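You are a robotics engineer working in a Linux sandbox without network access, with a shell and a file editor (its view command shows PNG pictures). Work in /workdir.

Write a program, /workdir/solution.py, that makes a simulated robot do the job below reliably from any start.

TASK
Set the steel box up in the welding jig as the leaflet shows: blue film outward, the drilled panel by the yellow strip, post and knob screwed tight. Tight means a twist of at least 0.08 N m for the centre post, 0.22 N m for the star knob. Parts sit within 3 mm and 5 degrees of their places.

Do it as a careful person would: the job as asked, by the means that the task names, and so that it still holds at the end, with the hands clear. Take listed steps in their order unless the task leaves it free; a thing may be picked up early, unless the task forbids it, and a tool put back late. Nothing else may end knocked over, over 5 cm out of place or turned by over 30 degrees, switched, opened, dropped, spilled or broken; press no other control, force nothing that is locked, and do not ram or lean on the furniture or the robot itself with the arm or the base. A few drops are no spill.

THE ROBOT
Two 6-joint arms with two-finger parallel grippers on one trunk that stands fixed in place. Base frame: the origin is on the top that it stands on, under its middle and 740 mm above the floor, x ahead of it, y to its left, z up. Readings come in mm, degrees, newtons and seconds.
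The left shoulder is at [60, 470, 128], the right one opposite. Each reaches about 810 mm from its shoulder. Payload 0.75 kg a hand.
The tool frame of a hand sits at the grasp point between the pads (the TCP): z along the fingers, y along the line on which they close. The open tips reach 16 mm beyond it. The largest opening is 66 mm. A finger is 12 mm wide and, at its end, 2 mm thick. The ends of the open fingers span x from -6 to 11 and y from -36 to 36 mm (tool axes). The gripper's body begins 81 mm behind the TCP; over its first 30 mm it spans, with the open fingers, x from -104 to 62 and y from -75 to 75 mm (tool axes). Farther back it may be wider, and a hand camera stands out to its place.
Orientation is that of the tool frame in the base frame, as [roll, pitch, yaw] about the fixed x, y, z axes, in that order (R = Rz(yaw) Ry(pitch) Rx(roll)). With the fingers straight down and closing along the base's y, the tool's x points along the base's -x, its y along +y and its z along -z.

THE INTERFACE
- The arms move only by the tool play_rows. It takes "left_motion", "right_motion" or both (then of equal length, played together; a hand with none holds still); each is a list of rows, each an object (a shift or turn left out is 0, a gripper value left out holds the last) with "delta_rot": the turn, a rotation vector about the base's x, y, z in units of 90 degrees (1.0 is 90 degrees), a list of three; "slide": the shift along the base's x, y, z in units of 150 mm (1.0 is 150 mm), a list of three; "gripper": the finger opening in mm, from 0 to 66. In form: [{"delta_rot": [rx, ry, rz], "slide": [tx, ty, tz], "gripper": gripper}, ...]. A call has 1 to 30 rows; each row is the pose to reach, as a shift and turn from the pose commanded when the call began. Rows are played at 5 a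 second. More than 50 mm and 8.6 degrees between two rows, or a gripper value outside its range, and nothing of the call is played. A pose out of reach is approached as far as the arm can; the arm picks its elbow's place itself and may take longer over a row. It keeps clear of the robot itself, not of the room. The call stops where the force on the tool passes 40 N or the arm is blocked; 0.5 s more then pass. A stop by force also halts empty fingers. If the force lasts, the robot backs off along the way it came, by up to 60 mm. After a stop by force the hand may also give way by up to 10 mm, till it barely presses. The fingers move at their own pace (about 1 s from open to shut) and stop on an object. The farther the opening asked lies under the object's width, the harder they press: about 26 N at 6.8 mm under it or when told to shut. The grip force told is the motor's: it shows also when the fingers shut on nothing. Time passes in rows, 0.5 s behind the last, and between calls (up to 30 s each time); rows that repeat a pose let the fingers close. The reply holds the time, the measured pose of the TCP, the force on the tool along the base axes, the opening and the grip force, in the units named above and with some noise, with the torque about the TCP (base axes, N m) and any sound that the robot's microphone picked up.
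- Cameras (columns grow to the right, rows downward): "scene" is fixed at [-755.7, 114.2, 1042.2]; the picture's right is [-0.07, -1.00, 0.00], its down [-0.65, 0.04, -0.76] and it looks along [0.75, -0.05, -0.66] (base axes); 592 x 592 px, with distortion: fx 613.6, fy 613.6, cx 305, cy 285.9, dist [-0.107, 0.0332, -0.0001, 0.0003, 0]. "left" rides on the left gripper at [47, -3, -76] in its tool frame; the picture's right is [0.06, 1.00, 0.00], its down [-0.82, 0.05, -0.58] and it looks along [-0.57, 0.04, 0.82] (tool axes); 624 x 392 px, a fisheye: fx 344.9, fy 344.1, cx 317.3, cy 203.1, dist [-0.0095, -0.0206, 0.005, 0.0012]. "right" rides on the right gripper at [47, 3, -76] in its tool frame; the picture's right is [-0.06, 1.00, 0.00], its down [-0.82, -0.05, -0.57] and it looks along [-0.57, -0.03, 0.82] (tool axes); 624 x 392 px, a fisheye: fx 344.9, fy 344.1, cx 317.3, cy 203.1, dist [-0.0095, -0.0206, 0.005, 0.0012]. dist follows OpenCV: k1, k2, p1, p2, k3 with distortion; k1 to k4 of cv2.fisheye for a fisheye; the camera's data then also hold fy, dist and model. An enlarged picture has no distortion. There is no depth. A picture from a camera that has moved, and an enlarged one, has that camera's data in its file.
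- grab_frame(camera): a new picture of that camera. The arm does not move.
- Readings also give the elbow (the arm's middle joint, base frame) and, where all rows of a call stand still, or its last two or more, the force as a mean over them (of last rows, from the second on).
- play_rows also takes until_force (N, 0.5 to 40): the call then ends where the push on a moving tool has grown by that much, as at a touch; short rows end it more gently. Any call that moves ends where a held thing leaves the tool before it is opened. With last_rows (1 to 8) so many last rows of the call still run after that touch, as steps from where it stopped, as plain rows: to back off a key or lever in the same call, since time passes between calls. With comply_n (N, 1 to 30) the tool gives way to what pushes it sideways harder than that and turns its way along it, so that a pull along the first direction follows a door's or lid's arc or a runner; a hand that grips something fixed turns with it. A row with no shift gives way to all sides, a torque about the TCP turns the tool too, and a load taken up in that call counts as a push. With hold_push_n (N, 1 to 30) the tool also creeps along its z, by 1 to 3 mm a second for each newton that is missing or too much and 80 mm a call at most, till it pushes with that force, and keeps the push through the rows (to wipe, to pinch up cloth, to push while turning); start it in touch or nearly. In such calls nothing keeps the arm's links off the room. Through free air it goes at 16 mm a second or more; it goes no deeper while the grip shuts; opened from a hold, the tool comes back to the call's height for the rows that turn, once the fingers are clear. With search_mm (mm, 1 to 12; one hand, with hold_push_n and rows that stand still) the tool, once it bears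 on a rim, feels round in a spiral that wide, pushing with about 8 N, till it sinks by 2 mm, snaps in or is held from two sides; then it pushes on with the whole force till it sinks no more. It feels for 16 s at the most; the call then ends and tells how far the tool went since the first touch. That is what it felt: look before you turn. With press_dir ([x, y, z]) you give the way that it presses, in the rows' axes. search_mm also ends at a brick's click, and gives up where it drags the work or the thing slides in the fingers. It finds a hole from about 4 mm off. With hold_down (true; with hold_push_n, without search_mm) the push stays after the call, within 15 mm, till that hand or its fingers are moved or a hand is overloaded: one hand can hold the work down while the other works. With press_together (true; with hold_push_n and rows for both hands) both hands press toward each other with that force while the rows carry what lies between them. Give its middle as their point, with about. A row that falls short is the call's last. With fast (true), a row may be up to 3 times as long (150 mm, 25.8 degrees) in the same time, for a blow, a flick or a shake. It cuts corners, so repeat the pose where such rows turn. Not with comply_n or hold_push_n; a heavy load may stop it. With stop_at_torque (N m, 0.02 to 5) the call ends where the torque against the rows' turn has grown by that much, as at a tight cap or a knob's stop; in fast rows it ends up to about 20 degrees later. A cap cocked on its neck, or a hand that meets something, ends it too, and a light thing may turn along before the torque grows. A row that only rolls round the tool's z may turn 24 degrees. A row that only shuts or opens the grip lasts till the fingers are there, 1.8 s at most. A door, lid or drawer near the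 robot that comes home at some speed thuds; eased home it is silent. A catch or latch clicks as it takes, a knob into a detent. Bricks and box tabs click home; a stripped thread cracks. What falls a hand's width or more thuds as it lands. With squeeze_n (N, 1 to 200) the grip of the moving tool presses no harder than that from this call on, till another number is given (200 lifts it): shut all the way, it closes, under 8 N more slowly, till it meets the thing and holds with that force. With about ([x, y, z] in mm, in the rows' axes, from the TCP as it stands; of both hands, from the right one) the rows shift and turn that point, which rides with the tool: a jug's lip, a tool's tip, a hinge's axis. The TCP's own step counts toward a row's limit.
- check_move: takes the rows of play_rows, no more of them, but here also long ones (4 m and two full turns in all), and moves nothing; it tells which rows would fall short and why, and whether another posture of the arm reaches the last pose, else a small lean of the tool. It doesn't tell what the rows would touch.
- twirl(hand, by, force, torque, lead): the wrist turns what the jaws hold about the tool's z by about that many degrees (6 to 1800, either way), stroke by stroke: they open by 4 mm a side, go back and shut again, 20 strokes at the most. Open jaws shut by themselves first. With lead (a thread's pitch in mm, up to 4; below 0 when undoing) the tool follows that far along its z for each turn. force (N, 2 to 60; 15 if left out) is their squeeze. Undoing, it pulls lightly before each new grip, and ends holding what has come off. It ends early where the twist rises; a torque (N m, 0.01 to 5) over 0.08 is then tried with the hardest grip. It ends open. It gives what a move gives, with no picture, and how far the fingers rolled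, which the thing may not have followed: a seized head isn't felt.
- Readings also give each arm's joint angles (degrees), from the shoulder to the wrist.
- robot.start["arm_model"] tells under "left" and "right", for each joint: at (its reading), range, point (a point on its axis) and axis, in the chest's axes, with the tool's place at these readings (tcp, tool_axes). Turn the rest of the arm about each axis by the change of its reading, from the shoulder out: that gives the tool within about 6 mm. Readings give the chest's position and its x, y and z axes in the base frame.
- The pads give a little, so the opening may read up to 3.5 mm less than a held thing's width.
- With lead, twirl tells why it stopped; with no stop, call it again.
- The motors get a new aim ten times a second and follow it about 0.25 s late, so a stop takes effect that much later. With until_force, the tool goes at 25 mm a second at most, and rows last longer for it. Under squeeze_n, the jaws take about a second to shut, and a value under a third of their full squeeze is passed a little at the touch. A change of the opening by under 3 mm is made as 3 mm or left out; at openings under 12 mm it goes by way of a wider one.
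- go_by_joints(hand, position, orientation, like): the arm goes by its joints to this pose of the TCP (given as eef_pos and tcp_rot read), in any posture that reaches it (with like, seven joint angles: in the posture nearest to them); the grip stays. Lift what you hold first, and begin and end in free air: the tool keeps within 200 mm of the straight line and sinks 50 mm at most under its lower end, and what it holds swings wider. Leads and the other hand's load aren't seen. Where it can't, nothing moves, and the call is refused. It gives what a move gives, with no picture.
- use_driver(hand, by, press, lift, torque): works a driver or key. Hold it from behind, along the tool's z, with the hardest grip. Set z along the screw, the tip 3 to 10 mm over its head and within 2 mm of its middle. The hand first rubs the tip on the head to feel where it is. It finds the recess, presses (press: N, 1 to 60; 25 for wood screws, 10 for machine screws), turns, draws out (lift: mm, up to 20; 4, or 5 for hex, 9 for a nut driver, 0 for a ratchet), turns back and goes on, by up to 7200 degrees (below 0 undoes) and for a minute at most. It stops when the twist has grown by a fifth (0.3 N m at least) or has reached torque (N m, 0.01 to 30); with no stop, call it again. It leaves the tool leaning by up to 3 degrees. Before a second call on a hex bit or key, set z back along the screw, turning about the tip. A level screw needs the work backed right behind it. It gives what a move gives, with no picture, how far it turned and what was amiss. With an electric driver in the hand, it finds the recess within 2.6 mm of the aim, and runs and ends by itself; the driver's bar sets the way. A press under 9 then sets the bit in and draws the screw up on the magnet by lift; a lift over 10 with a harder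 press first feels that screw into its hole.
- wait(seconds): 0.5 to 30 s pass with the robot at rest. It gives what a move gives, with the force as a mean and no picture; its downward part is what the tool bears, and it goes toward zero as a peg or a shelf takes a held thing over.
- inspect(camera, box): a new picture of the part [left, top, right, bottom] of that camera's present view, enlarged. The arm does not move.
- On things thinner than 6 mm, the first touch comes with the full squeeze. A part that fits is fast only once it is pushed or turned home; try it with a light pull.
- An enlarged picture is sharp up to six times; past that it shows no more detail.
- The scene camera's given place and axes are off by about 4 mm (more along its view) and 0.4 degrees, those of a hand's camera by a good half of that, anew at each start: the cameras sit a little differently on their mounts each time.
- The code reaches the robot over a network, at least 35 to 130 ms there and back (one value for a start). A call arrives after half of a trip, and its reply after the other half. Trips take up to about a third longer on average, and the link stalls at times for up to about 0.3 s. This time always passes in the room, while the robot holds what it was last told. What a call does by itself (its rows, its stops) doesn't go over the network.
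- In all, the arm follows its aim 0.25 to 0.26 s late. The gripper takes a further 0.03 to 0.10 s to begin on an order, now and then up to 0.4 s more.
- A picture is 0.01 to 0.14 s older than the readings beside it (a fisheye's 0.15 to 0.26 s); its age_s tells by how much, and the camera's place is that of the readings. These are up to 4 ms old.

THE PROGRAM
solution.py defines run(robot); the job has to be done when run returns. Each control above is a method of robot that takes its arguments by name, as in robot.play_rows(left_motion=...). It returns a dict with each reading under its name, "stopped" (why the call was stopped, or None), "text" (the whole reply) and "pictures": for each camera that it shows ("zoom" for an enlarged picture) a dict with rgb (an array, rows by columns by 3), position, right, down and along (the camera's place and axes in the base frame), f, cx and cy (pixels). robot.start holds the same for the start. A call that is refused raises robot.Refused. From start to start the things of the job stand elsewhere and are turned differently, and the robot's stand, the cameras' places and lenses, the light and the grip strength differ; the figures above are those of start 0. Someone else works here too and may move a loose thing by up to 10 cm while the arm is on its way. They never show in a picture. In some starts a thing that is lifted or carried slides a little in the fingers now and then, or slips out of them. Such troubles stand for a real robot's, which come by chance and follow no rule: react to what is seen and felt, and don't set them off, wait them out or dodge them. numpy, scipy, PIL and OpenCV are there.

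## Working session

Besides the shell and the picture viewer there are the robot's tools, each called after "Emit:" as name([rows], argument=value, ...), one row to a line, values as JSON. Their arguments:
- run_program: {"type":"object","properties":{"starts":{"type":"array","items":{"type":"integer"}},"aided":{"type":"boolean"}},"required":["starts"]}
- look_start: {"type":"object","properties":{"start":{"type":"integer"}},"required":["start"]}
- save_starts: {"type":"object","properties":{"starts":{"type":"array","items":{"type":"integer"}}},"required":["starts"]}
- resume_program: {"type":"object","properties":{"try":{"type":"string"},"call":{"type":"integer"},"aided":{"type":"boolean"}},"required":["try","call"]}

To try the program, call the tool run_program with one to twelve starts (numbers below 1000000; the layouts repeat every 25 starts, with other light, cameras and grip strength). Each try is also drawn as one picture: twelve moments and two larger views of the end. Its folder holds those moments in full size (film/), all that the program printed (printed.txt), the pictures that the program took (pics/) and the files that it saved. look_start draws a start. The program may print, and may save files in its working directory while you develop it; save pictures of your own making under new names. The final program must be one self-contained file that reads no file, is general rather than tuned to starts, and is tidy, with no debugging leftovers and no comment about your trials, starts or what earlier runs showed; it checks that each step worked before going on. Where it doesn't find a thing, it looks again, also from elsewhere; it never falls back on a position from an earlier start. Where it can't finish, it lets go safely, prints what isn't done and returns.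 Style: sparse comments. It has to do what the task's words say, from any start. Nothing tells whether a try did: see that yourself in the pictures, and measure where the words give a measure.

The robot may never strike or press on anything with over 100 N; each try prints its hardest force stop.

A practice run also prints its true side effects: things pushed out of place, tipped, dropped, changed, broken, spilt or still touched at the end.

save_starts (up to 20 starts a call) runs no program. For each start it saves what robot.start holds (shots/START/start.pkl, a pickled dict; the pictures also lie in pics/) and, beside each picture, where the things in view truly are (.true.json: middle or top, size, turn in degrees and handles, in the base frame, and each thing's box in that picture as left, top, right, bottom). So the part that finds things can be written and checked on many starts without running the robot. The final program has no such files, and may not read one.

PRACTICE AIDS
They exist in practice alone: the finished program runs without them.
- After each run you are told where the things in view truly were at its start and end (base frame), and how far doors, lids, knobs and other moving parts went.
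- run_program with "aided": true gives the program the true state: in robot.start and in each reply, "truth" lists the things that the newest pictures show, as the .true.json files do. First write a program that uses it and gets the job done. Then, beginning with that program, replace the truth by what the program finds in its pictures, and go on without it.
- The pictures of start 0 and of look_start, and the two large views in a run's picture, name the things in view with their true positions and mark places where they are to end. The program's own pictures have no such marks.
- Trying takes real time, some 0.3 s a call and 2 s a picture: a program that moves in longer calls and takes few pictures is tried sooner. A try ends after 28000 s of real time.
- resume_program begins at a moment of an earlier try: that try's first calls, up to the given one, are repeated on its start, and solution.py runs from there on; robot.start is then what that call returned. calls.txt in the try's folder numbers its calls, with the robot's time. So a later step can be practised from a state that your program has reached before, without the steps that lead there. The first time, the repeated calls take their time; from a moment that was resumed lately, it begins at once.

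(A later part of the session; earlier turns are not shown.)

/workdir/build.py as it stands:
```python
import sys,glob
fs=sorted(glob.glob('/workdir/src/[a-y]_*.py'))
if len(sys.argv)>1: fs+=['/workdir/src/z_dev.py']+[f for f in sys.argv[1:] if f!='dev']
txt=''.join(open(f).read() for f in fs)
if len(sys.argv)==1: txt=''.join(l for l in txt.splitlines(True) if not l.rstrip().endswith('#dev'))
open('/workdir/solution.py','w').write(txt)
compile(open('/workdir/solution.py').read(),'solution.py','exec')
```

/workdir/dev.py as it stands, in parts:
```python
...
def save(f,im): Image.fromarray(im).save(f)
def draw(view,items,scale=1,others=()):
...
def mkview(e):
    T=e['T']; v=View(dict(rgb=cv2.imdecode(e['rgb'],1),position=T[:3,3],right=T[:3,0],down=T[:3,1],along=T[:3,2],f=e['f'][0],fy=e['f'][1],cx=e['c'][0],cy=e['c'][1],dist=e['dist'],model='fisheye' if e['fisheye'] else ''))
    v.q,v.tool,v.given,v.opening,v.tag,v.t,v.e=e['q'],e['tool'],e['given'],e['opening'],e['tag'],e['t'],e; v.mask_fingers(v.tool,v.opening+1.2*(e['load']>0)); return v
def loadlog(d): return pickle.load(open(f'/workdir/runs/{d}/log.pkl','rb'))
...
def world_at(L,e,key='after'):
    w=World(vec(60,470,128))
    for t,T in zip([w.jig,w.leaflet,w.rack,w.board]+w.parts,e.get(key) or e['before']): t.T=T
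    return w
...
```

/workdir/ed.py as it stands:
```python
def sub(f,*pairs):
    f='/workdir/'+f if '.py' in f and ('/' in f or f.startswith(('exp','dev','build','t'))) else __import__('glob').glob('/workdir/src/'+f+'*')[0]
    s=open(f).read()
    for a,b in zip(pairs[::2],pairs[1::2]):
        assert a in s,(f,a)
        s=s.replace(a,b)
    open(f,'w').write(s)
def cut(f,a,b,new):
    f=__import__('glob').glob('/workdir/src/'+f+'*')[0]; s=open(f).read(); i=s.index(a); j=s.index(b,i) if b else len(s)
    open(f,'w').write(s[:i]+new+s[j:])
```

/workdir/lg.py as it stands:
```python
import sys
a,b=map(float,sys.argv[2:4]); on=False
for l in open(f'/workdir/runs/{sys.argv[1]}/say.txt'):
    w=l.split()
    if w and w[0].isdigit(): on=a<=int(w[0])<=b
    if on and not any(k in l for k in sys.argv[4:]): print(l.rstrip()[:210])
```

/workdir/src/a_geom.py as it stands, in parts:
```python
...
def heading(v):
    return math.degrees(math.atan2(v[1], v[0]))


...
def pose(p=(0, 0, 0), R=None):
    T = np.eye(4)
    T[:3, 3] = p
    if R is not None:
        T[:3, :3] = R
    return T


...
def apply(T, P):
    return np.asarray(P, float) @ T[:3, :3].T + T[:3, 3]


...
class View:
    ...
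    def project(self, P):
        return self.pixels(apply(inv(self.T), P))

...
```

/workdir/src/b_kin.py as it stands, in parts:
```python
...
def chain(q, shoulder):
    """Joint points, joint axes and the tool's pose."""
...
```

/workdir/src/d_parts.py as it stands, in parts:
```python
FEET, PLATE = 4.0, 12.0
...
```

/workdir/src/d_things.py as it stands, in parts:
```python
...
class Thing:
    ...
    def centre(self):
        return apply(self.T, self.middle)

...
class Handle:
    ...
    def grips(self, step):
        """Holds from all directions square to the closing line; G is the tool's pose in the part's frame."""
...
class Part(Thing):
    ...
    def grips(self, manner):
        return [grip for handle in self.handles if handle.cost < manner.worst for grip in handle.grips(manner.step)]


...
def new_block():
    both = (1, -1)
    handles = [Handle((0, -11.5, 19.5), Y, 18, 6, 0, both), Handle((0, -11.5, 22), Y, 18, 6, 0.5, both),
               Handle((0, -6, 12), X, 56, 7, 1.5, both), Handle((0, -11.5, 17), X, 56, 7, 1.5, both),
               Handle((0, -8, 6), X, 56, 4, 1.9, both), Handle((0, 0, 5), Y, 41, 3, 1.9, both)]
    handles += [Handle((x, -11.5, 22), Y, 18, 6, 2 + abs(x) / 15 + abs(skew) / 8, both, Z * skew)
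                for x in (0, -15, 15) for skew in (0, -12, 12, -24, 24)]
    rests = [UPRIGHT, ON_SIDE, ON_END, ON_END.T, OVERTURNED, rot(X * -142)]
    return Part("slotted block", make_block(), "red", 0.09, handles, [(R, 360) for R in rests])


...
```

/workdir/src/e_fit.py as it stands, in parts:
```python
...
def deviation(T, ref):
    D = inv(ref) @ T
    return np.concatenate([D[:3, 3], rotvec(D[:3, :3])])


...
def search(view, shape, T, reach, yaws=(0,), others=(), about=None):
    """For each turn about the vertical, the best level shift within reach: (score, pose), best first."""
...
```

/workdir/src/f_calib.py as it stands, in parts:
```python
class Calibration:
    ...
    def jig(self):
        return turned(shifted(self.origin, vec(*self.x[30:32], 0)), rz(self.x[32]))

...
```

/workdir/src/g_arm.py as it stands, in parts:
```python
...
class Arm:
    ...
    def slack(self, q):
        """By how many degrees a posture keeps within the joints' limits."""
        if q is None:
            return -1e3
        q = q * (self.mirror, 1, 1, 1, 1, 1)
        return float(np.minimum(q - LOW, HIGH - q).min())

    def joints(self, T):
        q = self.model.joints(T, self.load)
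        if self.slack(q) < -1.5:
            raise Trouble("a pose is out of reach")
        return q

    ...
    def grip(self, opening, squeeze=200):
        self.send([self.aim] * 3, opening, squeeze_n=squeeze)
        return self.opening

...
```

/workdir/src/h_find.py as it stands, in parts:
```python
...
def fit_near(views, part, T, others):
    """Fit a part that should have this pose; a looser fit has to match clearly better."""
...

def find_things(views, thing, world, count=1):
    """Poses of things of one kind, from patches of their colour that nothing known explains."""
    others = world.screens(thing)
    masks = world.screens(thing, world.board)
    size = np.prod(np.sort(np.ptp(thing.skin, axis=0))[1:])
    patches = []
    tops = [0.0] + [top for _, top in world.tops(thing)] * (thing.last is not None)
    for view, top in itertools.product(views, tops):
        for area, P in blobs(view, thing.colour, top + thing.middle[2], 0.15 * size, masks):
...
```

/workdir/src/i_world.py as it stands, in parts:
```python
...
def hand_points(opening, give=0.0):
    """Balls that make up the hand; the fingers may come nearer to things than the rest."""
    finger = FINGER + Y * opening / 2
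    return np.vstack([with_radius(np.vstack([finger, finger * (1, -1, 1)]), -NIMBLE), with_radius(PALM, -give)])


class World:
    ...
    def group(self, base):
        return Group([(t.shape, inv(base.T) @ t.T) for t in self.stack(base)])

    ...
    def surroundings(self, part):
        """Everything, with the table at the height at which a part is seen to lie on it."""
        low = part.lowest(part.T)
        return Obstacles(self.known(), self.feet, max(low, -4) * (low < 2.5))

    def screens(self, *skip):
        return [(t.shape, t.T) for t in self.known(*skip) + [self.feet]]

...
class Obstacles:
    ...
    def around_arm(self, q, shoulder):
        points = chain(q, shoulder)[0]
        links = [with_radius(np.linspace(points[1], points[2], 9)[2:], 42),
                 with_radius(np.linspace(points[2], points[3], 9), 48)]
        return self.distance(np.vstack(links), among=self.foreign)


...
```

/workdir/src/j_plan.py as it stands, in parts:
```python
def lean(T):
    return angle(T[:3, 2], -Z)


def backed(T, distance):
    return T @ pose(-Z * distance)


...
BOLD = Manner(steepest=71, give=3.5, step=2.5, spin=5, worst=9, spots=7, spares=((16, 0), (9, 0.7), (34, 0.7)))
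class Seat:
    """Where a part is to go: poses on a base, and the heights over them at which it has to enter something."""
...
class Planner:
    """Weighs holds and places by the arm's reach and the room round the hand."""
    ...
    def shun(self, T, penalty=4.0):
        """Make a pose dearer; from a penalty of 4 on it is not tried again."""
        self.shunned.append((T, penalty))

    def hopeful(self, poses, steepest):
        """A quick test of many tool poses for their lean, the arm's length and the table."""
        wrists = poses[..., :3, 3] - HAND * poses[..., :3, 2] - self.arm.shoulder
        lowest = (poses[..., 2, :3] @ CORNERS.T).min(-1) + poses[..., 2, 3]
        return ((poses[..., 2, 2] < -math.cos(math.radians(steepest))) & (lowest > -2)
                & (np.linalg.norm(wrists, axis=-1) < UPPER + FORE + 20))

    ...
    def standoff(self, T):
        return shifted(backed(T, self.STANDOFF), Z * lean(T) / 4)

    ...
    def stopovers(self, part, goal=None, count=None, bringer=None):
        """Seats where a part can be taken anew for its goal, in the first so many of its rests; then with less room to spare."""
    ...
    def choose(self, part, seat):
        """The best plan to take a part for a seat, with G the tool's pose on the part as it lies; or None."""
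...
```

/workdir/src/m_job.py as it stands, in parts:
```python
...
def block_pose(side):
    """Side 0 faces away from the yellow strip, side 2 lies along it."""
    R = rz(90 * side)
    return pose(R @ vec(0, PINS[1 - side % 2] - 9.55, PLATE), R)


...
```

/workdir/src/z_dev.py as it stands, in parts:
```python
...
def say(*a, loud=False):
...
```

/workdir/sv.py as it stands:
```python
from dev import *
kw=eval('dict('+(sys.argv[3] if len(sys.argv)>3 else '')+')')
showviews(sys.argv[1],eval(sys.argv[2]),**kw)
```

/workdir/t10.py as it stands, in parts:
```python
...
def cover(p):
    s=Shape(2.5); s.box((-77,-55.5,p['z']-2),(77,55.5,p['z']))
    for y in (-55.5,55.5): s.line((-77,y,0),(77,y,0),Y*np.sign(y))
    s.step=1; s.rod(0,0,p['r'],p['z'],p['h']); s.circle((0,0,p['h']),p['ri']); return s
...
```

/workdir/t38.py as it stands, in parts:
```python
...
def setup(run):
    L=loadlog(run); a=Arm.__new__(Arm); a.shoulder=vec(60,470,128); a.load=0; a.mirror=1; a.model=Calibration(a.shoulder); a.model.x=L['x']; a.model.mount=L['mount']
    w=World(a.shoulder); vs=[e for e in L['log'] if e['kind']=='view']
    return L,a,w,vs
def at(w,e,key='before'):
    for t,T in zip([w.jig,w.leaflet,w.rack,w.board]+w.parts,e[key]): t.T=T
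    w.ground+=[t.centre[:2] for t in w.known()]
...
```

```bash
cd /workdir; python3 lg.py 047_start66 300 420 anchor creep | cut -c1-260 | tail -12; cat > t83.py <<'E'
from t38 import *
L,a,w,vs=setup('047_start66'); at(w,vs[56]); P=Planner(a,w)
print([(b.centre.round(),round(heading(b.T[:3,0]))) if b.T is not None else None for b in w.blocks])
part=[b for b in w.blocks if b.T is None or b.centre[0]<60][0]
if part.T is None: at(w,vs[55]); part=[b for b in w.blocks if b.centre[0]<60][0]
print(part.centre)
around=w.surroundings(part)
import collections
why=collections.Counter()
rows=[]
for g in part.grips(BOLD):
    T=part.T@g.coming
    if not P.hopeful(T,71): continue
    q=a.model.joints(T,0)
    if q is None: continue
    sl=a.slack(q)
    if sl<0.3: why['slack']+=1; continue
    way=[T,backed(T,12),backed(T,25),P.standoff(T)]
    rooms=[around.around(U,hand_points(min(66,g.width+9),3.5),limit=25) for U in way]
    sls=[a.slack(a.model.joints(U,0)) for U in way]
    rows.append((min(rooms),g.width,round(g.cost,1),round(lean(T)),q.round(),np.round(rooms,1),np.round(sls,1),round(around.around_arm(q,a.shoulder))))
print(why,len(rows))
for r in sorted(rows,key=lambda r:-r[0])[:14]: print(r[1:])
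E
python3 t83.py
```

```text
335 v29 go 1
335 v29 CHECK left hand would fall short: row 15, 16, 17, 18, 19, 20, 21, 22, 23, 24, 25, 26, 27, 28 (row 15: the arm would meet the robot's body; short by 4.0 mm and 0.0 degrees; no clear posture reaches the l
335 v29 plan slotted block(43,309,13.0 t0 y93) cost 8.1 width 56 opening 66 lean 52 BOLD 1.5 [-44.1 18.4 137.2 -34.5 71.3 161.0]
335 v29 go 2
335 v29 CHECK left hand would fall short: row 17, 18, 19, 20, 21, 22, 23, 24, 25, 26, 27 (row 17: the arm would meet the robot's body; short by 7.0 mm and 0.0 degrees; no clear posture reaches the last pose fro
335 v29 plan slotted block(43,309,13.0 t0 y93) cost 15.2 width 18 opening 34 lean 24 BOLD 6.0 [-74.5 -25.4 154.9 -25.3 33.5 58.1]
335 v29 go 2
335 v29 CHECK left hand would fall short: row 19, 20, 21, 22, 23, 24, 25, 26, 27 (row 19: the arm would meet the robot's body; short by 6.0 mm and 0.0 degrees; no clear posture reaches the last pose from here; 
335 v29 go 1
420 v30 review slotted block(43,309,13.0 t0 y93) 0.84 268 [-0.5 0.9 -0.3 0.0 0.2 -0.0]
420 v30 review slotted block(107,156,12.6 t0 y-81) 0.76 201 [0.8 -0.5 0.0 -0.1 0.0 0.1]
420 v30 go 1
[(array([319., 235.,  30.]), -136), (array([338., 340.,  30.]), -45), (array([212., 219.,  30.]), 134), (array([ 42., 308.,  13.]), 93)]
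[ 42.22 308.34  12.7 ]
Counter({'slack': 1641}) 157
(56, 1.5, 25, array([-63.,  -4., 143., -26.,  56., 134.]), array([ 9.5,  9.5, 11.4, 25. ]), array([13. , 14.6, 16.2, 19.2]), 40)
(56, 1.5, 33, array([-56.,   2., 142., -30.,  60., 144.]), array([ 9.5,  9.5, 10.9, 25. ]), array([19.8, 21.5, 23.2, 26.5]), 40)
(56, 1.5, 33, array([-55.,   3., 141., -29.,  59., -35.]), array([ 9.5,  9.5, 10.9, 25. ]), array([21.1, 22.8, 24.5, 27.6]), 40)
(56, 1.5, 35, array([-53.,   5., 141., -30.,  61., -32.]), array([ 9.5,  9.5, 11. , 25. ]), array([23. , 24.7, 26.4, 29.6]), 40)
(56, 1.5, 15, array([-74.,  -9., 144., -17.,  51., 117.]), array([ 9.5,  9.5, 11.8, 23.8]), array([2.1, 3.2, 4.4, 6.7]), 40)
(56, 1.5, 28, array([-61.,  -2., 143., -27.,  57., 137.]), array([ 9.5,  9.5, 11.2, 25. ]), array([15.4, 17. , 18.7, 21.8]), 40)
(56, 1.5, 30, array([-58.,  -0., 142., -29.,  58., 141.]), array([ 9.5,  9.5, 11. , 25. ]), array([17.7, 19.3, 21.1, 24.2]), 40)
(56, 1.5, 38, array([-52.,   5., 141., -32.,  63., 149.]), array([ 9.5,  9.5, 11. , 25. ]), array([23.5, 25.3, 27.1, 29.8]), 40)
(56, 1.5, 40, array([-51.,   8., 140., -32.,  64., 152.]), array([ 9.5,  9.5, 11.1, 25. ]), array([23.4, 24.4, 25.2, 27.6]), 40)
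(56, 1.5, 43, array([-49.,  10., 140., -33.,  66., 154.]), array([ 9.5,  9.5, 11. , 25. ]), array([21.2, 22.1, 22.9, 25.5]), 40)
(56, 1.5, 15, array([-72.,  -8., 144., -17.,  50., -61.]), array([ 9.5,  9.5, 11.8, 23.9]), array([4.2, 5.3, 6.4, 8.6]), 40)
(56, 1.5, 23, array([-64.,  -4., 143., -23.,  54., -48.]), array([ 9.5,  9.5, 11.4, 25. ]), array([12.3, 13.7, 15.2, 18. ]), 40)
(56, 1.5, 28, array([-59.,  -1., 142., -27.,  57., -41.]), array([ 9.5,  9.5, 11.2, 25. ]), array([17. , 18.5, 20.2, 23.2]), 40)
(56, 1.5, 45, array([-48.,  12., 139., -34.,  67., 156.]), array([ 9.5,  9.5, 10.9, 25. ]), array([19. , 20. , 20.8, 23.5]), 38)
```

```bash
cd /workdir; grep -n "CHECK\| plan " runs/047_start66/say.txt | sed -n '3,40p' | cut -c1-60,150-520 | head -30; python3 sv.py 047_start66 "[30,31]" "plain=True"
```

```text
122:327 v28 plan slotted block(28,236,12.4 t0 y77) cost 4.8 
127:335 v29 plan slotted block(43,309,13.0 t0 y93) cost 5.4 
129:335 v29 CHECK left hand would fall short: row 15, 16, 17; short by 3.0 mm and 0.0 degrees; no clear posture reaches the last pose from here; it does with the tool turned by [19.0, 22.0, -7.0] degrees about the base axes) [-58.1 -12.2 137.3 -17.9 69.3 -51.4] [-63.7 -4.2 144.0 -23.0 54.2 -48.8]
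130:335 v29 plan slotted block(43,309,13.0 t0 y93) cost 5.4 
132:335 v29 CHECK left hand would fall short: row 15, 16, 17; short by 4.0 mm and 2.0 degrees; no clear posture reaches the last pose from here; it does with the tool turned by [28.0, 1.0, -11.0] degrees about the base axes) [-59.7 -13.3 137.5 -18.2 69.6 127.0] [-65.4 -5.3 144.3 -23.2 54.4 129.4]
133:335 v29 plan slotted block(43,309,13.0 t0 y93) cost 5.5 
135:335 v29 CHECK left hand would fall short: row 15, 16, 17; short by 4.0 mm and 0.0 degrees; no clear posture reaches the last pose from here; it does with the tool turned by [18.0, 22.0, -10.0] degrees about the base axes) [-50.6 -6.5 136.0 -21.7 72.9 -41.8] [-56.8 1.0 142.9 -27.7 58.2 -38.4]
136:335 v29 plan slotted block(43,309,13.0 t0 y93) cost 5.6 
138:335 v29 CHECK left hand would fall short: row 15, 16, 17; short by 4.0 mm and 1.0 degrees; no clear posture reaches the last pose from here; it does with the tool turned by [26.0, 1.0, -15.0] degrees about the base axes) [-51.8 -7.7 136.2 -22.1 73.4 136.9] [-58.3 -0.4 143.3 -28.1 58.6 140.1]
139:335 v29 plan slotted block(43,309,13.0 t0 y93) cost 5.6 
141:335 v29 CHECK left hand would fall short: row 15, 16, 17; short by 4.0 mm and 0.0 degrees; no clear posture reaches the last pose from here; it does with the tool turned by [20.0, 22.0, -4.0] degrees about the base axes) [-67.4 -16.7 138.2 -12.5 66.0 -63.3] [-71.8 -8.2 144.7 -16.2 50.7 -61.6]
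142:335 v29 plan slotted block(43,309,13.0 t0 y93) cost 5.9 
144:335 v29 CHECK left hand would fall short: row 18, 19, 20m and 0.0 degrees; no clear posture reaches the last pose from here; it does with the tool turned by [24.0, 1.0, -18.0] degrees about the base axes) [-45.6 -7.2 130.7 -24.1 86.0 140.7] [-45.6 -1.4 134.7 -24.7 77.0 144.8] [-52.4 5.4 141.9 -31.3 62.9 148.6]
145:335 v29 plan slotted block(43,309,13.0 t0 y93) cost 6.1 
147:335 v29 CHECK left hand would fall short: row 14, 15, 16body; short by 2.0 mm and 3.0 degrees; no clear posture reaches the last pose from here; it does with the tool turned by [20.0, 22.0, -4.0] degrees about the base axes) [-69.4 -17.4 138.3 -12.7 66.2 114.7] [-73.8 -9.0 144.9 -16.4 50.8 116.4]
148:335 v29 plan slotted block(43,309,13.0 t0 y93) cost 6.6 
150:335 v29 CHECK left hand would fall short: row 17, 18, 19.0 mm and 0.0 degrees; no clear posture reaches the last pose from here; it does with the tool turned by [21.0, 1.0, -21.0] degrees about the base axes) [-40.9 -1.3 129.4 -26.0 89.9 146.5] [-40.9 5.5 133.0 -26.4 80.6 151.1] [-47.7 11.8 140.3 -33.3 67.1 155.5]
151:335 v29 plan slotted block(43,309,13.0 t0 y93) cost 6.0 
153:335 v29 CHECK left hand would fall short: row 15, 16, 17; short by 4.0 mm and 0.0 degrees; no clear posture reaches the last pose from here; it does with the tool turned by [17.0, 22.0, -12.0] degrees about the base axes) [-44.7 0.0 134.4 -24.3 76.4 -34.1] [-51.3 6.9 141.5 -30.9 62.3 -30.1]
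154:335 v29 plan slotted block(43,309,13.0 t0 y93) cost 8.1 
156:335 v29 CHECK left hand would fall short: row 17, 18, 19.0 mm and 0.0 degrees; no clear posture reaches the last pose from here; it does with the tool turned by [18.0, 1.0, -24.0] degrees about the base axes) [-37.3 4.8 128.1 -27.5 93.6 151.2] [-37.3 12.6 131.0 -27.6 84.0 156.2] [-44.1 18.4 138.4 -34.5 71.3 161.0]
157:335 v29 plan slotted block(43,309,13.0 t0 y93) cost 15.2
159:335 v29 CHECK left hand would fall short: row 19, 20, 21d 0.0 degrees; no clear posture reaches the last pose from here; it does with the tool turned by [14.0, 5.0, -4.0] degrees about the base axes) [-65.7 -36.4 98.6 -15.5 100.2 41.5] [-65.7 -41.1 150.4 -18.5 56.0 54.9] [-74.5 -25.4 156.1 -25.3 33.5 58.1]
172:464 v34 plan slotted block(107,155,12.3 t0 y-81) cost 4.
201:507 v39 plan slotted block(234,74,13.2 t1 y179) cost 3.3
228:534 v44 plan slotted block(390,179,12.7 t0 y-58) cost 3.
```

View /workdir/runs/047_start66/film.png

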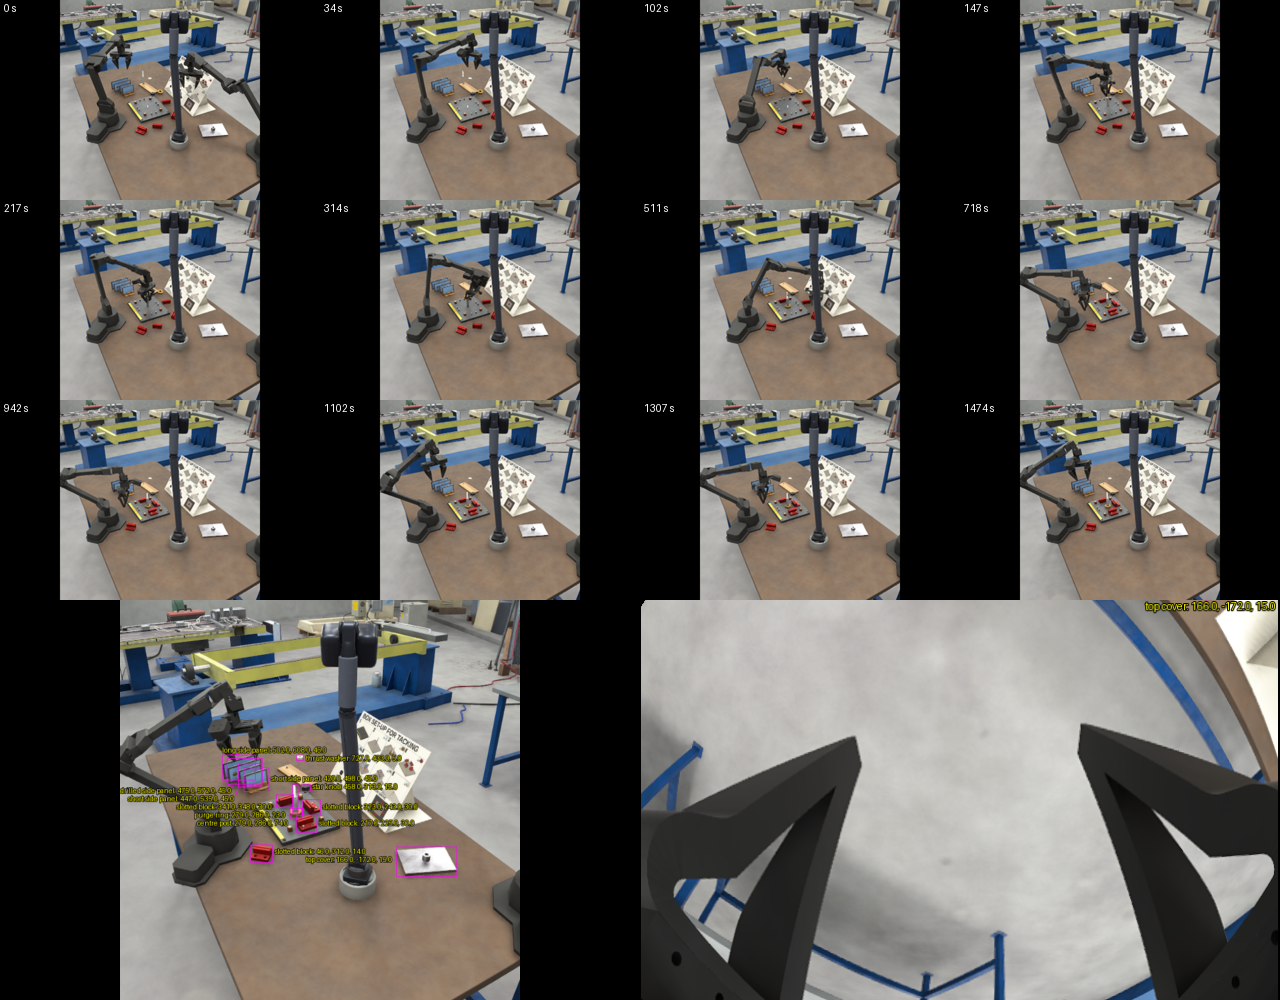

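```bash
cd /workdir; python3 - <<'E'
from ed import *
sub('d_things', """                for x in (0, -15, 15) for skew in (0, -12, 12, -24, 24)]
""", """                for x in (0, -15, 15) for skew in range(-48, 49, 12) if abs(x) + abs(skew) < 60]
""")
E
cat > t83.py <<'E'
from t38 import *
L,a,w,vs=setup('047_start66'); at(w,vs[55]); P=Planner(a,w)
part=[b for b in w.blocks if b.centre[0]<60][0]
print(part.centre)
seat=Seat(w.jig,[block_pose(2)],(16,))
for k in range(16):
    t=time.time()
    c=next(filter(None,(P.choose(part,s) for s in itertools.chain([seat],P.stopovers(part,seat,1)))),None)
    if not c: print('none'); break
    T=part.T@c.G; print('cost %.1f grip %.1f w%d o%d lean %d'%(c.cost,c.grip.cost,c.grip.width,c.opening,lean(T)),a.model.joints(T,0).round(),'%.1fs'%(time.time()-t)); P.shun(T)
E
python3 t83.py
```

```text
[ 41.61 308.8   13.23]
cost 5.4 grip 1.5 w56 o66 lean 22 [-64.  -4. 143. -23.  54. -48.] 3.1s
cost 5.4 grip 1.5 w56 o66 lean 22 [-66.  -5. 143. -24.  55. 131.] 3.0s
cost 5.5 grip 1.5 w56 o66 lean 30 [-57.   1. 142. -28.  58. -37.] 3.1s
cost 5.6 grip 1.5 w56 o66 lean 30 [-59.  -0. 142. -28.  59. 141.] 3.1s
cost 5.7 grip 1.5 w56 o66 lean 15 [-72.  -8. 143. -17.  51. -60.] 2.8s
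cost 5.9 grip 1.5 w56 o66 lean 37 [-53.   6. 140. -31.  63. 149.] 3.1s
cost 6.2 grip 1.5 w56 o66 lean 15 [-74.  -9. 144. -17.  51. 118.] 2.9s
cost 6.6 grip 1.5 w56 o66 lean 45 [-48.  12. 139. -33.  67. 156.] 3.3s
cost 6.0 grip 1.5 w56 o66 lean 37 [-52.   7. 140. -31.  63. -29.] 9.3s
cost 7.7 grip 1.5 w56 o66 lean 52 [-45.  19. 137. -34.  72. 162.] 9.9s
cost 12.0 grip 6.5 w18 o52 lean 35 [-75.  15. 126. -11.  73. -14.] 12.0s
cost 12.2 grip 6.5 w18 o52 lean 37 [-75.  15. 126. -11.  75. 166.] 12.2s
cost 12.4 grip 6.5 w18 o52 lean 45 [-73.  21. 122. -12.  80. 168.] 12.7s
cost 13.1 grip 7.5 w18 o52 lean 40 [-75.  21. 121. -12.  77. -14.] 12.7s
cost 13.3 grip 6.5 w18 o52 lean 52 [-72.  27. 119. -13.  85. 169.] 12.6s
cost 13.3 grip 7.5 w18 o52 lean 40 [-75.  19. 121. -12.  78. 166.] 12.7s
```

```bash
cd /workdir; python3 mkresume.py 047_start66 55 '
part=[b for b in w.blocks if b.centre[0]<60][0]
self.mount([part], Seat(jig,[block_pose(2)],(16,)))'
```

```text
call [['331', '647.8', 's', 'play_rows'], ['332', '647.8', 's', 'grab_frame']]
```

```bash
cd /workdir; python3 lg.py 047_start70 462 478 anchor | cut -c1-220 | head -20;echo; python3 lg.py 047_start70 548 570 anchor creep| cut -c1-220 | head -20; echo;  python3 lg.py 047_start70 790 950 anchor creep 'at gate' go | cut -c1-220 | head -40
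```

```text
471 v46 in hand slotted block 0.87 209 [-0.1 0.1 -0.6 -0.0 -0.0 -0.1]
475 v46 REPLY stopped in row 3 (left hand): the held thing left the tool; the commanded pose is now the measured one stopped in row 3 (left hand): the held thing left the tool; the commanded pose is now the mea
475 v46 TROUBLE the arm was stopped
478 v46 recover 27.90 False
   TRUTH slotted block [359.0 207.0 30.0] y45 t0

548 v57 gripped 1.60 [0.1 -0.5 0.7 -0.2 0.2 -0.2]
549 v57 lifted [-0.3 -0.2 0.2 0.1 -0.1 -0.3] 1.60
549 v57 go 3
   HELD long side panel [351.0 214.0 93.0] y45 t1
   HELD long side panel [351.0 214.0 93.0] y45 t1
554 v59 afar 0.87 2093 [-3.2 2.3 -3.4 0.2 -0.1 -0.0]
554 v59 in hand long panel 0.54 140 [1.8 -0.3 4.2 -0.5 0.3 0.0]
554 v59 in hand long panel 0.68 56 [-0.0 -0.4 0.0 0.1 0.0 0.1]
   HELD long side panel [351.0 215.0 76.0] y45 t0
   HELD long side panel [351.0 215.0 76.0] y45 t0
561 v61 afar 0.82 1896 [-4.1 2.4 -4.7 0.3 -0.2 -0.1]
561 v61 in hand long panel 0.54 128 [0.9 0.1 4.9 0.1 0.3 -0.1]
561 v61 in hand long panel 0.53 44 [0.0 -0.0 0.0 0.0 0.0 -0.1]
561 v61 TROUBLE the long panel does not show in the fingers
565 v61 recover 1.60 True
   HELD long side panel [350.0 215.0 92.0] y45 t0
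567 v62 in hand long panel 0.69 57 [0.0 -0.1 0.0 0.0 0.0 -0.0]
567 v62 go 1
   HELD long side panel [350.0 215.0 95.0] y45 t0
   HELD long side panel [350.0 215.0 95.0] y45 t0

796 v96 at grip [-0.1 -0.4 1.0 -0.0 0.8 0.1]
798 v96 gripped 28.20 [0.1 -0.5 1.6 0.1 0.8 0.1]
800 v96 lifted [0.7 -0.5 -0.1 -0.1 -0.1 -0.4] 28.20
   HELD thrust washer [315.0 252.0 161.0] y-75 t1
804 v97 in hand washer 0.76 92 [0.2 -0.1 0.1 0.2 0.1 -0.1]
   HELD thrust washer [315.0 250.0 140.0] y-76 t1
809 v98 in hand washer 0.80 98 [0.0 0.2 0.0 0.0 -0.1 -0.0]
820 v98 landed 0.40 [-0.1 -0.0 0.4 -0.4 -0.1 -0.4]
   TRUTH thrust washer [315.0 250.0 118.0] y-76 t0
824 v99 check washer 1 0.58 82 [0.1 -0.1 0.1 -0.0 -0.0 0.0] loose 0.57 81 [-0.2 -0.2 1.0 -0.2 -0.7 -0.0]
829 v100 check washer 1 0.49 64 [0.1 0.5 0.1 0.0 0.0 -0.0] loose 0.55 64 [0.2 0.6 1.9 3.0 0.8 0.0]
834 v101 check washer 1 0.34 44 [0.2 -0.1 0.0 -0.0 0.0 -0.0] loose 0.44 60 [0.6 -0.2 1.9 -0.9 -1.7 0.0]
834 v101 TROUBLE not in place washer
929 v125 TROUBLE the washer is not to be found
929 v125 recover 66.00 False
939 v126 check washer 1 0.40 56 [0.2 -0.3 -0.0 -0.0 0.0 -0.0] loose 0.33 43 [-1.2 1.2 0.5 0.7 1.3 0.0]
941 v127 check washer 1 0.52 68 [-0.0 0.7 0.1 0.0 0.0 -0.0] loose 0.55 69 [-0.0 0.9 1.7 2.8 0.9 0.0]
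946 v128 check washer 1 0.37 50 [0.1 0.0 0.0 -0.0 0.0 -0.0] loose 0.48 58 [0.2 0.2 1.9 -0.4 -1.4 -0.0]
946 v128 TROUBLE not in place washer
```

Emit:
resume_program(try="047_start66", call=332, aided=true)

```text
start 66: the program ran to its end; ended at 812 s after 75 calls; force stops 0; side effects: none; picture: runs/048_start66/film.png
truly, at the start (base frame, mm): slotted block middle [35.0, 238.0, 14.0], turned -102.0 degrees; drilled side panel middle [475.0, 572.0, 45.0], turned -37.0 degrees; slotted block middle [396.0, 188.0, 14.0], turned 123.0 degrees; short side panel middle [447.0, 535.0, 45.0], turned -37.0 degrees; slotted block middle [241.0, 81.0, 14.0], turned 0.0 degrees; long side panel middle [502.0, 608.0, 45.0], turned -37.0 degrees; slotted block middle [113.0, 161.0, 14.0], turned 100.0 degrees; short side panel middle [420.0, 498.0, 45.0], turned -37.0 degrees; purge ring middle [513.0, 271.0, 13.0], turned 127.0 degrees; top cover middle [166.0, -172.0, 15.0], turned -67.0 degrees; thrust washer middle [727.0, 433.0, 5.0], turned -26.0 degrees; centre post middle [602.0, 445.0, 70.0], turned -126.0 degrees; star knob middle [459.0, 313.0, 15.0], turned 23.0 degrees; leaflet middle [495.0, 44.0, 133.0], turned -137.0 degrees; panel rack middle [461.0, 553.0, 14.0], turned -127.0 degrees; peg board middle [557.0, 384.0, 12.0], turned -126.0 degrees
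truly, at the end (base frame, mm): slotted block middle [235.0, 331.0, 30.0], turned -135.0 degrees; drilled side panel middle [475.0, 572.0, 45.0], turned -37.0 degrees; slotted block middle [323.0, 243.0, 30.0], turned 45.0 degrees; short side panel middle [447.0, 535.0, 45.0], turned -37.0 degrees; slotted block middle [217.0, 225.0, 30.0], turned -45.0 degrees; long side panel middle [502.0, 608.0, 45.0], turned -37.0 degrees; slotted block middle [341.0, 348.0, 30.0], turned 136.0 degrees; short side panel middle [420.0, 498.0, 45.0], turned -37.0 degrees; purge ring middle [279.0, 286.0, 23.0], turned -25.0 degrees; top cover middle [166.0, -172.0, 15.0], turned -67.0 degrees; thrust washer middle [727.0, 433.0, 5.0], turned -26.0 degrees; centre post middle [279.0, 286.0, 74.0], turned -67.0 degrees; star knob middle [458.0, 313.0, 15.0], turned 23.0 degrees; leaflet middle [495.0, 44.0, 133.0], turned -137.0 degrees; panel rack middle [461.0, 553.0, 14.0], turned -127.0 degrees; peg board middle [557.0, 384.0, 12.0], turned -126.0 degrees
746 v1 TROUBLE the arm was stopped on its way
807 v10 DONE
real 142 s, sim 812 s, cpu 93 s, peak 175 MB
```

```bash
cd /workdir; python3 lg.py 047_start70 1040 1075 anchor creep 'at gate' go | cut -c1-220 | head; python3 - <<'E'
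from dev import *
L=loadlog('047_start70'); vs=[e for e in L['log'] if e['kind']=='view']
ims=[]
for n in (99,100,101):
    v=mkview(vs[n]); w=world_at(L,vs[n],'after'); T=w.jig.T@pose(Z*(PLATE+97))
    c=v.project(apply(T,Z*5)).astype(int); r=45 if n==99 else 40
    im=draw(v,[(w.washer.shape,T)],4); raw=cv2.resize(v.rgb,None,fx=4,fy=4,interpolation=cv2.INTER_CUBIC)
    for I in (raw,im): ims.append(cv2.resize(I[max(0,4*(c[1]-r)):4*(c[1]+r),4*(c[0]-r):4*(c[0]+r)],(400,400)))
save('/tmp/a.png',np.vstack([np.hstack(ims[0::2]),np.hstack(ims[1::2])]))
E
```

```text
1041 v152 TROUBLE the washer is not to be found
1041 v152 recover 66.00 False
1051 v153 check washer 1 0.38 53 [0.2 -0.3 -0.1 0.0 -0.0 0.0] loose 0.32 44 [-0.2 -0.0 -2.9 -0.6 -0.4 0.0]
1053 v154 check washer 1 0.42 55 [-0.1 0.1 0.0 0.0 0.0 -0.0] loose 0.60 71 [0.3 0.0 4.5 3.1 0.8 -0.0]
1053 v154 MOUNTED washer
1053 v154 plan star knob(653,285,11.8 t0 y25) cost 2.3 width 40 opening 56 lean 22  [-19.0 57.2 48.3 2.8 51.4 -18.0]
1059 v155 review star knob(653,285,11.8 t0 y25) 0.96 152 [0.0 -0.8 -0.7 -0.1 -0.0 0.4]
1059 v155 review peg board(632,433,5.1 t0 y66) 0.99 82 [0.3 0.1 -0.1 0.0 -0.1 0.1]
1072 v155 at grip [0.1 -0.4 -0.6 -0.4 0.3 -0.4]
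1073 v155 gripped 38.40 [0.1 -0.3 -0.6 -0.3 0.3 -0.3]
```

View /tmp/a.png

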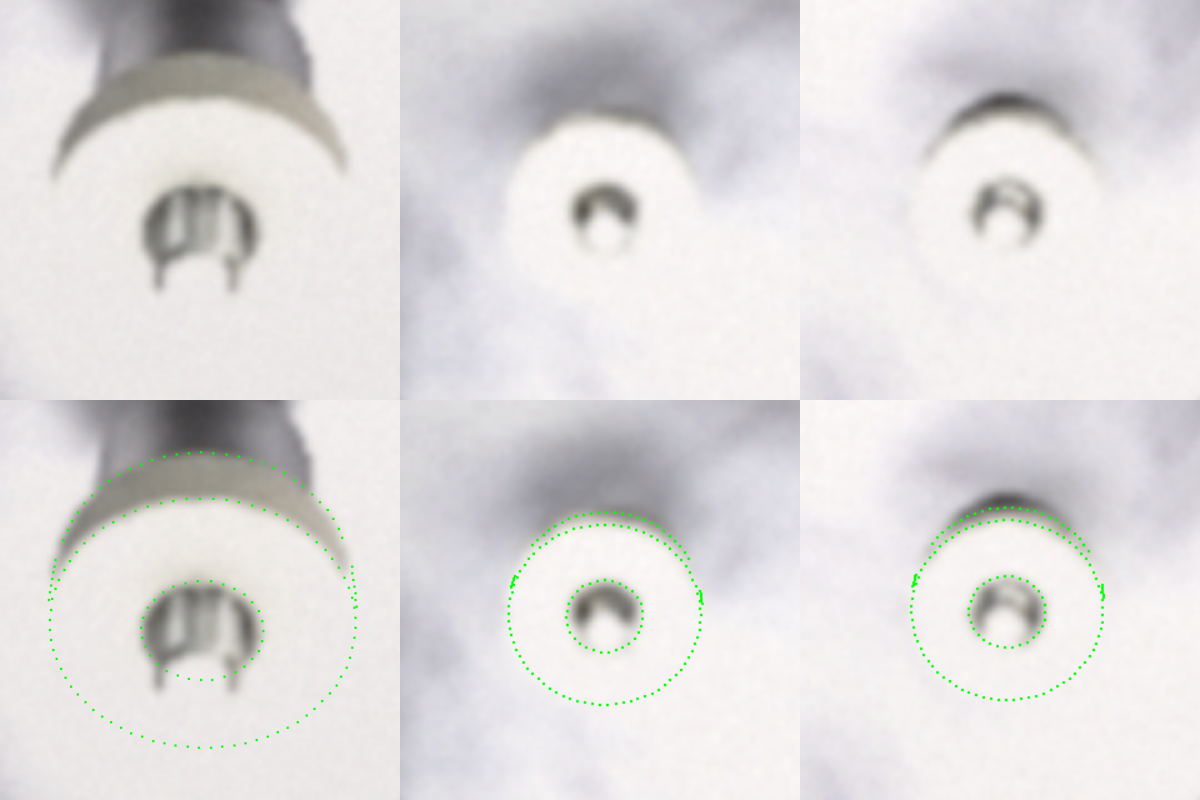

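```bash
cd /workdir; cat > t84.py <<'E'
import glob,re,collections,numpy as np
S=collections.defaultdict(list)
for f in sorted(glob.glob('runs/04[0-7]_start*/say.txt')):
    last=None
    for l in open(f):
        m=re.search(r' check ([a-z ]+?) (?:(\d) )?(\d\.\d+) (\d+) .* loose (\d\.\d+) (\d+)',l)
        if m:
            if last!=m.group(1): S[m.group(1)].append((float(m.group(3)),float(m.group(5)),f.split('/')[1]))
            last=m.group(1)
        elif ' plan ' in l or 'opened' in l: last=None
for k,v in S.items():
    a=np.array([x[0] for x in v]); print(k,len(v),np.percentile(a,[0,2,10,50]).round(2),[(x[0],x[1],x[2]) for x in sorted(v)[:5]])
S=collections.defaultdict(list)
for f in sorted(glob.glob('runs/04[0-7]_start*/say.txt')):
    for l in open(f):
        m=re.search(r' in hand ([a-z ]+?) (\d\.\d+) (\d+) ',l)
        if m: S[m.group(1)].append(float(m.group(2)))
for k,v in S.items(): print('in hand',k,len(v),np.percentile(v,[0,1,5,20,50]).round(2))
E
python3 t84.py; python3 lg.py 048_start66 640 812 anchor creep 'at gate' CHECK 'v0 go' 'v0 plan' | cut -c1-200 | head -30
```

```text
centre post 112 [0.42 0.45 0.61 0.78] [(0.42, 0.51, '042_start90'), (0.43, 0.39, '040_start21'), (0.45, 0.42, '047_start96'), (0.45, 0.47, '046_start46'), (0.48, 0.49, '043_start46')]
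purge ring 54 [0.83 0.85 0.87 0.92] [(0.83, 0.85, '043_start92'), (0.85, 0.83, '046_start46'), (0.86, 0.8, '043_start45'), (0.86, 0.83, '042_start92'), (0.87, 0.84, '046_start64')]
slotted block 216 [0.08 0.84 0.88 0.94] [(0.08, 0.13, '041_start84'), (0.8, 0.83, '047_start73'), (0.82, 0.83, '043_start92'), (0.83, 0.87, '040_start24'), (0.84, 0.89, '046_start46')]
drilled panel 54 [0.9  0.91 0.92 0.96] [(0.9, 0.91, '046_start65'), (0.91, 0.92, '046_start60'), (0.92, 0.91, '041_start77'), (0.92, 0.92, '046_start59'), (0.92, 0.93, '041_start79')]
long panel 52 [0.66 0.8  0.81 0.87] [(0.66, 0.69, '042_start93'), (0.8, 0.81, '047_start70'), (0.8, 0.82, '041_start75'), (0.8, 0.82, '043_start52'), (0.8, 0.85, '046_start58')]
short panel 102 [0.79 0.81 0.84 0.92] [(0.79, 0.8, '043_start52'), (0.8, 0.84, '041_start78'), (0.81, 0.82, '047_start74'), (0.83, 0.83, '043_start92'), (0.83, 0.83, '047_start69')]
cover 50 [0.63 0.69 0.75 0.8 ] [(0.63, 0.68, '047_start81'), (0.69, 0.76, '047_start74'), (0.7, 0.73, '040_start24'), (0.72, 0.74, '047_start70'), (0.74, 0.77, '043_start47')]
washer 49 [0.37 0.4  0.53 0.83] [(0.37, 0.43, '043_start47'), (0.4, 0.48, '047_start69'), (0.49, 0.6, '042_start89'), (0.49, 0.68, '041_start77'), (0.51, 0.57, '046_start57')]
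star knob 95 [0.7  0.75 0.79 0.83] [(0.7, 0.81, '047_start72'), (0.74, 0.96, '046_start46'), (0.75, 0.86, '043_start54'), (0.75, 0.87, '043_start91'), (0.76, 0.89, '046_start57')]
in hand centre post 215 [0.47 0.5  0.56 0.66 0.82]
in hand purge ring 162 [0.69 0.72 0.74 0.78 0.83]
in hand slotted block 673 [0.39 0.75 0.81 0.89 0.93]
in hand drilled panel 163 [0.77 0.82 0.84 0.88 0.91]
in hand long panel 163 [0.52 0.54 0.63 0.79 0.83]
in hand short panel 381 [0.61 0.7  0.76 0.82 0.87]
in hand cover 236 [0.71 0.73 0.76 0.82 0.89]
in hand washer 146 [0.52 0.57 0.66 0.76 0.82]
in hand star knob 199 [0.57 0.59 0.67 0.74 0.78]
707 v1 review slotted block(42,309,13.2 t1 y92) 0.77 248 [-0.3 0.1 -0.6 -0.0 -0.3 1.0]
741 v1 at grip [-0.4 -0.3 -0.6 -0.4 0.1 -0.1]
743 v1 gripped 17.30 [-0.3 -0.6 -0.6 -0.5 0.0 -0.1]
744 v1 lifted [0.2 0.1 -1.0 0.2 0.1 0.2] 17.30
744 v1 go 2
746 v1 REPLY stopped in row 6 (left hand): the held thing left the tool; the commanded pose is now the measured one stopped in row 6 (left hand): the held thing left the tool; the commanded pose is no
746 v1 TROUBLE the arm was stopped on its way
749 v1 recover 28.10 False
753 v1 go 1
   TRUTH slotted block [54.0 311.0 14.0] y-35 t0
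756 v2 go 1
759 v3 go 1
763 v4 found slotted block(48,309,13.1 t0 y144)
763 v4 plan slotted block(48,309,13.1 t0 y144) cost 4.7 width 18 opening 34 lean 30  [-69.8 5.7 133.7 -14.8 67.4 157.2]
763 v4 go 1
767 v5 review slotted block(48,309,13.1 t0 y144) 0.92 240 [-3.5 -1.9 0.4 -0.2 -0.1 0.3]
775 v5 at grip [-0.7 -0.2 0.5 0.1 -0.1 -0.5]
776 v5 gripped 17.30 [-0.7 -0.1 0.5 0.1 -0.1 -0.5]
778 v5 lifted [-0.8 -0.6 -0.8 0.0 -0.0 0.2] 17.30
778 v5 go 3
   HELD slotted block [234.0 332.0 68.0] y-135 t1
   TRUTH panel rack [461.0 553.0 14.0] y-127 t0
   TRUTH peg board [557.0 384.0 12.0] y-126 t0
   TRUTH leaflet [495.0 44.0 133.0] y-137 t0
788 v6 in hand slotted block 0.95 232 [0.2 -1.0 0.1 0.5 -0.2 0.2]
   HELD slotted block [235.0 330.0 49.0] y-135 t0
790 v7 in hand slotted block 0.94 228 [0.2 -0.1 0.0 0.0 0.1 0.0]
   HELD slotted block [235.0 329.0 50.0] y-134 t3
797 v8 in hand slotted block 0.94 216 [-0.6 -0.4 -0.2 -1.8 2.1 0.6]
   HELD slotted block [235.0 331.0 30.0] y-135 t0
```

```bash
cd /workdir; cat > t85.py <<'E'
from dev import *
import re,dev
dev.say=lambda *a,**k:None
for f in sorted(glob.glob('runs/04[367]_start*/say.txt')):
    run=f.split('/')[1]; txt=open(f).read()
    c=re.findall(r' v(\d+) check cover',txt); wsh=re.findall(r' v(\d+) check washer',txt)
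    if not c or not wsh: continue
    L=loadlog(run); vs=[e for e in L['log'] if e['kind']=='view']
    out=[]
    n=int(c[-1])
    while not vs[n]['fisheye']: n-=1
    for k in [n]+[int(x) for x in wsh[:3]]:
        v=mkview(vs[k]); w=world_at(L,vs[k],'after'); T=w.jig.T@pose(Z*(PLATE+97))
        if w.cover.T is None: continue
        fit=fit_near([v],w.washer,T,w.screens(w.washer))
        out.append('%.2f/%d z%.0f'%(fit.share,fit.count,deviation(fit.T,T)[2]))
    print(run,'NULL',out[0],'|',*out[1:],sep='  ')
E
python3 t85.py
```

```text
043_start45  NULL  0.35/33 z-2  |  0.81/115 z0
043_start46  NULL  0.23/22 z-0  |  0.73/99 z1
043_start47  NULL  0.23/22 z2  |  0.45/43 z4  0.59/69 z3  0.77/104 z-0
043_start52  NULL  0.26/33 z0  |  0.88/84 z2
043_start54  NULL  0.20/19 z-2  |  0.93/126 z1
043_start67  NULL  0.17/22 z0  |  0.56/74 z0  0.67/80 z2
043_start91  NULL  0.11/11 z-3  |  0.93/128 z1
043_start92  NULL  0.24/34 z5  |  0.68/88 z3
046_start46  NULL  0.24/23 z-3  |  0.83/112 z2
046_start57  NULL  0.24/32 z-0  |  0.57/57 z4  0.74/100 z0
046_start58  NULL  0.26/22 z-2  |  1.00/96 z0
046_start59  NULL  0.24/31 z-3  |  0.73/82 z0
046_start60  NULL  0.27/35 z2  |  0.89/120 z1
046_start61  NULL  0.16/15 z-3  |  0.95/128 z1
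046_start62  NULL  0.20/23 z0  |  0.84/111 z0
046_start63  NULL  0.20/21 z-2  |  0.97/128 z2
046_start64  NULL  0.21/21 z-1  |  0.81/102 z0
046_start65  NULL  0.19/18 z-2  |  0.94/119 z1
047_start68  NULL  0.16/17 z1  |  0.91/96 z4
047_start69  NULL  0.20/18 z-4  |  0.48/51 z0  0.61/71 z5
047_start70  NULL  0.24/23 z-2  |  0.59/83 z0  0.55/66 z2  0.43/58 z2
047_start71  NULL  0.23/28 z-2  |  0.97/132 z1
047_start72  NULL  0.30/29 z-0  |  0.90/121 z1
047_start73  NULL  0.18/24 z-5  |  0.70/99 z2
047_start74  NULL  0.28/27 z-0  |  0.73/97 z0
047_start81  NULL  0.25/35 z-3  |  0.64/84 z0
047_start96  NULL  0.21/20 z0  |  0.95/129 z0
```

```bash
cd /workdir; python3 - <<'E'
import glob,re
for f in sorted(glob.glob('runs/04[0-7]_start*/say.txt')):
    t=[(m.group(1),m.group(2),m.group(3),m.group(4),m.group(5)) for m in re.finditer(r'(\d+) v\d+ check centre post (?:(\d) )?(\d\.\d+) (\d+) .* loose (\d\.\d+) (\d+)',open(f).read())]
    if any(float(x[2])<0.62 for x in t): print(f.split('/')[1],' | '.join('%ss %s/%s l%s'%(x[0],x[2],x[3],x[4]) for x in t))
E
python3 lg.py 047_start74 125 200 anchor creep 'at gate' go | cut -c1-200 | head -30
```

```text
040_start21 163s 0.43/160 l0.39 | 169s 0.65/252 l0.66 | 298s 0.74/277 l0.73
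041_start78 134s 0.61/238 l0.59 | 253s 0.77/290 l0.79
042_start90 148s 0.42/160 l0.51 | 154s 0.51/197 l0.53 | 159s 0.63/246 l0.63 | 295s 0.73/275 l0.73
042_start93 132s 0.67/258 l0.63 | 253s 0.52/194 l0.54 | 256s 0.51/191 l0.46 | 260s 0.81/305 l0.82
042_start95 139s 0.61/237 l0.61 | 284s 0.74/278 l0.74
043_start46 279s 0.48/169 l0.49 | 285s 0.72/281 l0.72 | 419s 0.74/280 l0.72
043_start67 139s 0.70/272 l0.72 | 264s 0.61/227 l0.60
046_start46 136s 0.45/165 l0.47 | 142s 0.75/291 l0.80 | 276s 0.80/300 l0.79
046_start59 128s 0.58/217 l0.65 | 179s 0.80/309 l0.79 | 320s 0.80/303 l0.79
046_start64 130s 0.49/188 l0.50 | 136s 0.59/228 l0.62 | 141s 0.67/260 l0.68 | 271s 0.67/250 l0.65
046_start65 167s 0.55/209 l0.58 | 173s 0.81/316 l0.81 | 298s 0.94/351 l0.93
047_start68 136s 0.49/186 l0.57 | 142s 0.82/319 l0.83 | 253s 0.69/260 l0.68
047_start74 132s 0.54/209 l0.54 | 137s 0.48/186 l0.49 | 142s 0.62/241 l0.75 | 200s 0.69/268 l0.72 | 328s 0.73/272 l0.72
047_start96 144s 0.45/168 l0.42 | 151s 0.55/213 l0.57 | 156s 0.62/242 l0.61 | 287s 0.66/246 l0.66
   HELD centre post [244.0 180.0 78.0] y84 t0
125 v22 in hand centre post 0.68 177 [-0.0 -0.3 0.3 -1.0 -0.3 0.1]
125 v22 landed -0.10 [-0.1 -0.2 -0.7 -0.3 -0.1 0.3]
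   TRUTH centre post [244.0 180.0 78.0] y84 t0
132 v23 check centre post 1 0.54 209 [-0.1 -0.3 -0.2 -0.2 -0.2 -0.0] loose 0.54 209 [0.0 -0.3 -0.0 -0.2 -0.4 -0.0]
137 v24 check centre post 1 0.48 186 [0.1 -0.2 0.0 0.1 -0.2 0.0] loose 0.49 189 [1.2 -1.1 0.7 -0.3 -0.7 -0.0]
142 v25 check centre post 1 0.62 241 [-0.2 -0.1 -0.2 -0.2 -0.2 -0.0] loose 0.75 269 [1.4 0.9 -9.9 -0.4 0.7 0.0]
142 v25 TROUBLE not in place centre post
142 v25 plan centre post(244,172,67.7 t1 y-136) cost 1.2 width 16 opening 32 lean 0  [-58.4 17.2 102.4 4.4 63.2 -101.1]
148 v26 review centre post(244,172,67.7 t1 y-136) 0.63 242 [-1.8 -0.3 10.0 -0.8 -0.7 136.0]
148 v26 plan centre post(246,174,77.7 t0 y0) cost 1.2 width 16 opening 32 lean 0  [-57.6 15.9 102.0 3.6 64.5 -100.9]
156 v27 review centre post(246,174,77.7 t0 y0) 0.62 239 [-0.3 -0.3 0.5 0.1 -0.0 -0.0]
166 v27 at grip [0.2 -0.6 0.2 -0.6 -0.6 -0.0]
168 v27 gripped 14.70 [0.2 -0.3 0.6 -0.5 -0.6 -0.0]
170 v27 lifted [0.7 -1.0 -0.6 0.1 0.1 -0.2] 14.70
   HELD centre post [243.0 179.0 108.0] y-97 t1
176 v28 in hand centre post 0.65 203 [-0.6 -0.2 2.7 0.9 0.3 0.0]
   HELD centre post [243.0 180.0 89.0] y-98 t0
188 v29 in hand centre post 0.68 213 [0.0 -0.0 -0.0 -0.2 -0.0 0.0]
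   HELD centre post [244.0 180.0 78.0] y-98 t0
194 v30 in hand centre post 0.73 228 [0.2 -0.2 0.1 -0.9 -0.3 -0.0]
194 v30 landed -0.60 [-0.1 -0.2 -0.7 -0.3 -0.0 0.0]
   TRUTH centre post [244.0 180.0 78.0] y-98 t0
200 v31 check centre post 1 0.69 268 [-0.2 -0.2 0.1 -0.2 -0.3 -0.0] loose 0.72 266 [6.3 1.6 -5.8 0.4 -1.7 0.0]
200 v31 MOUNTED centre post
```

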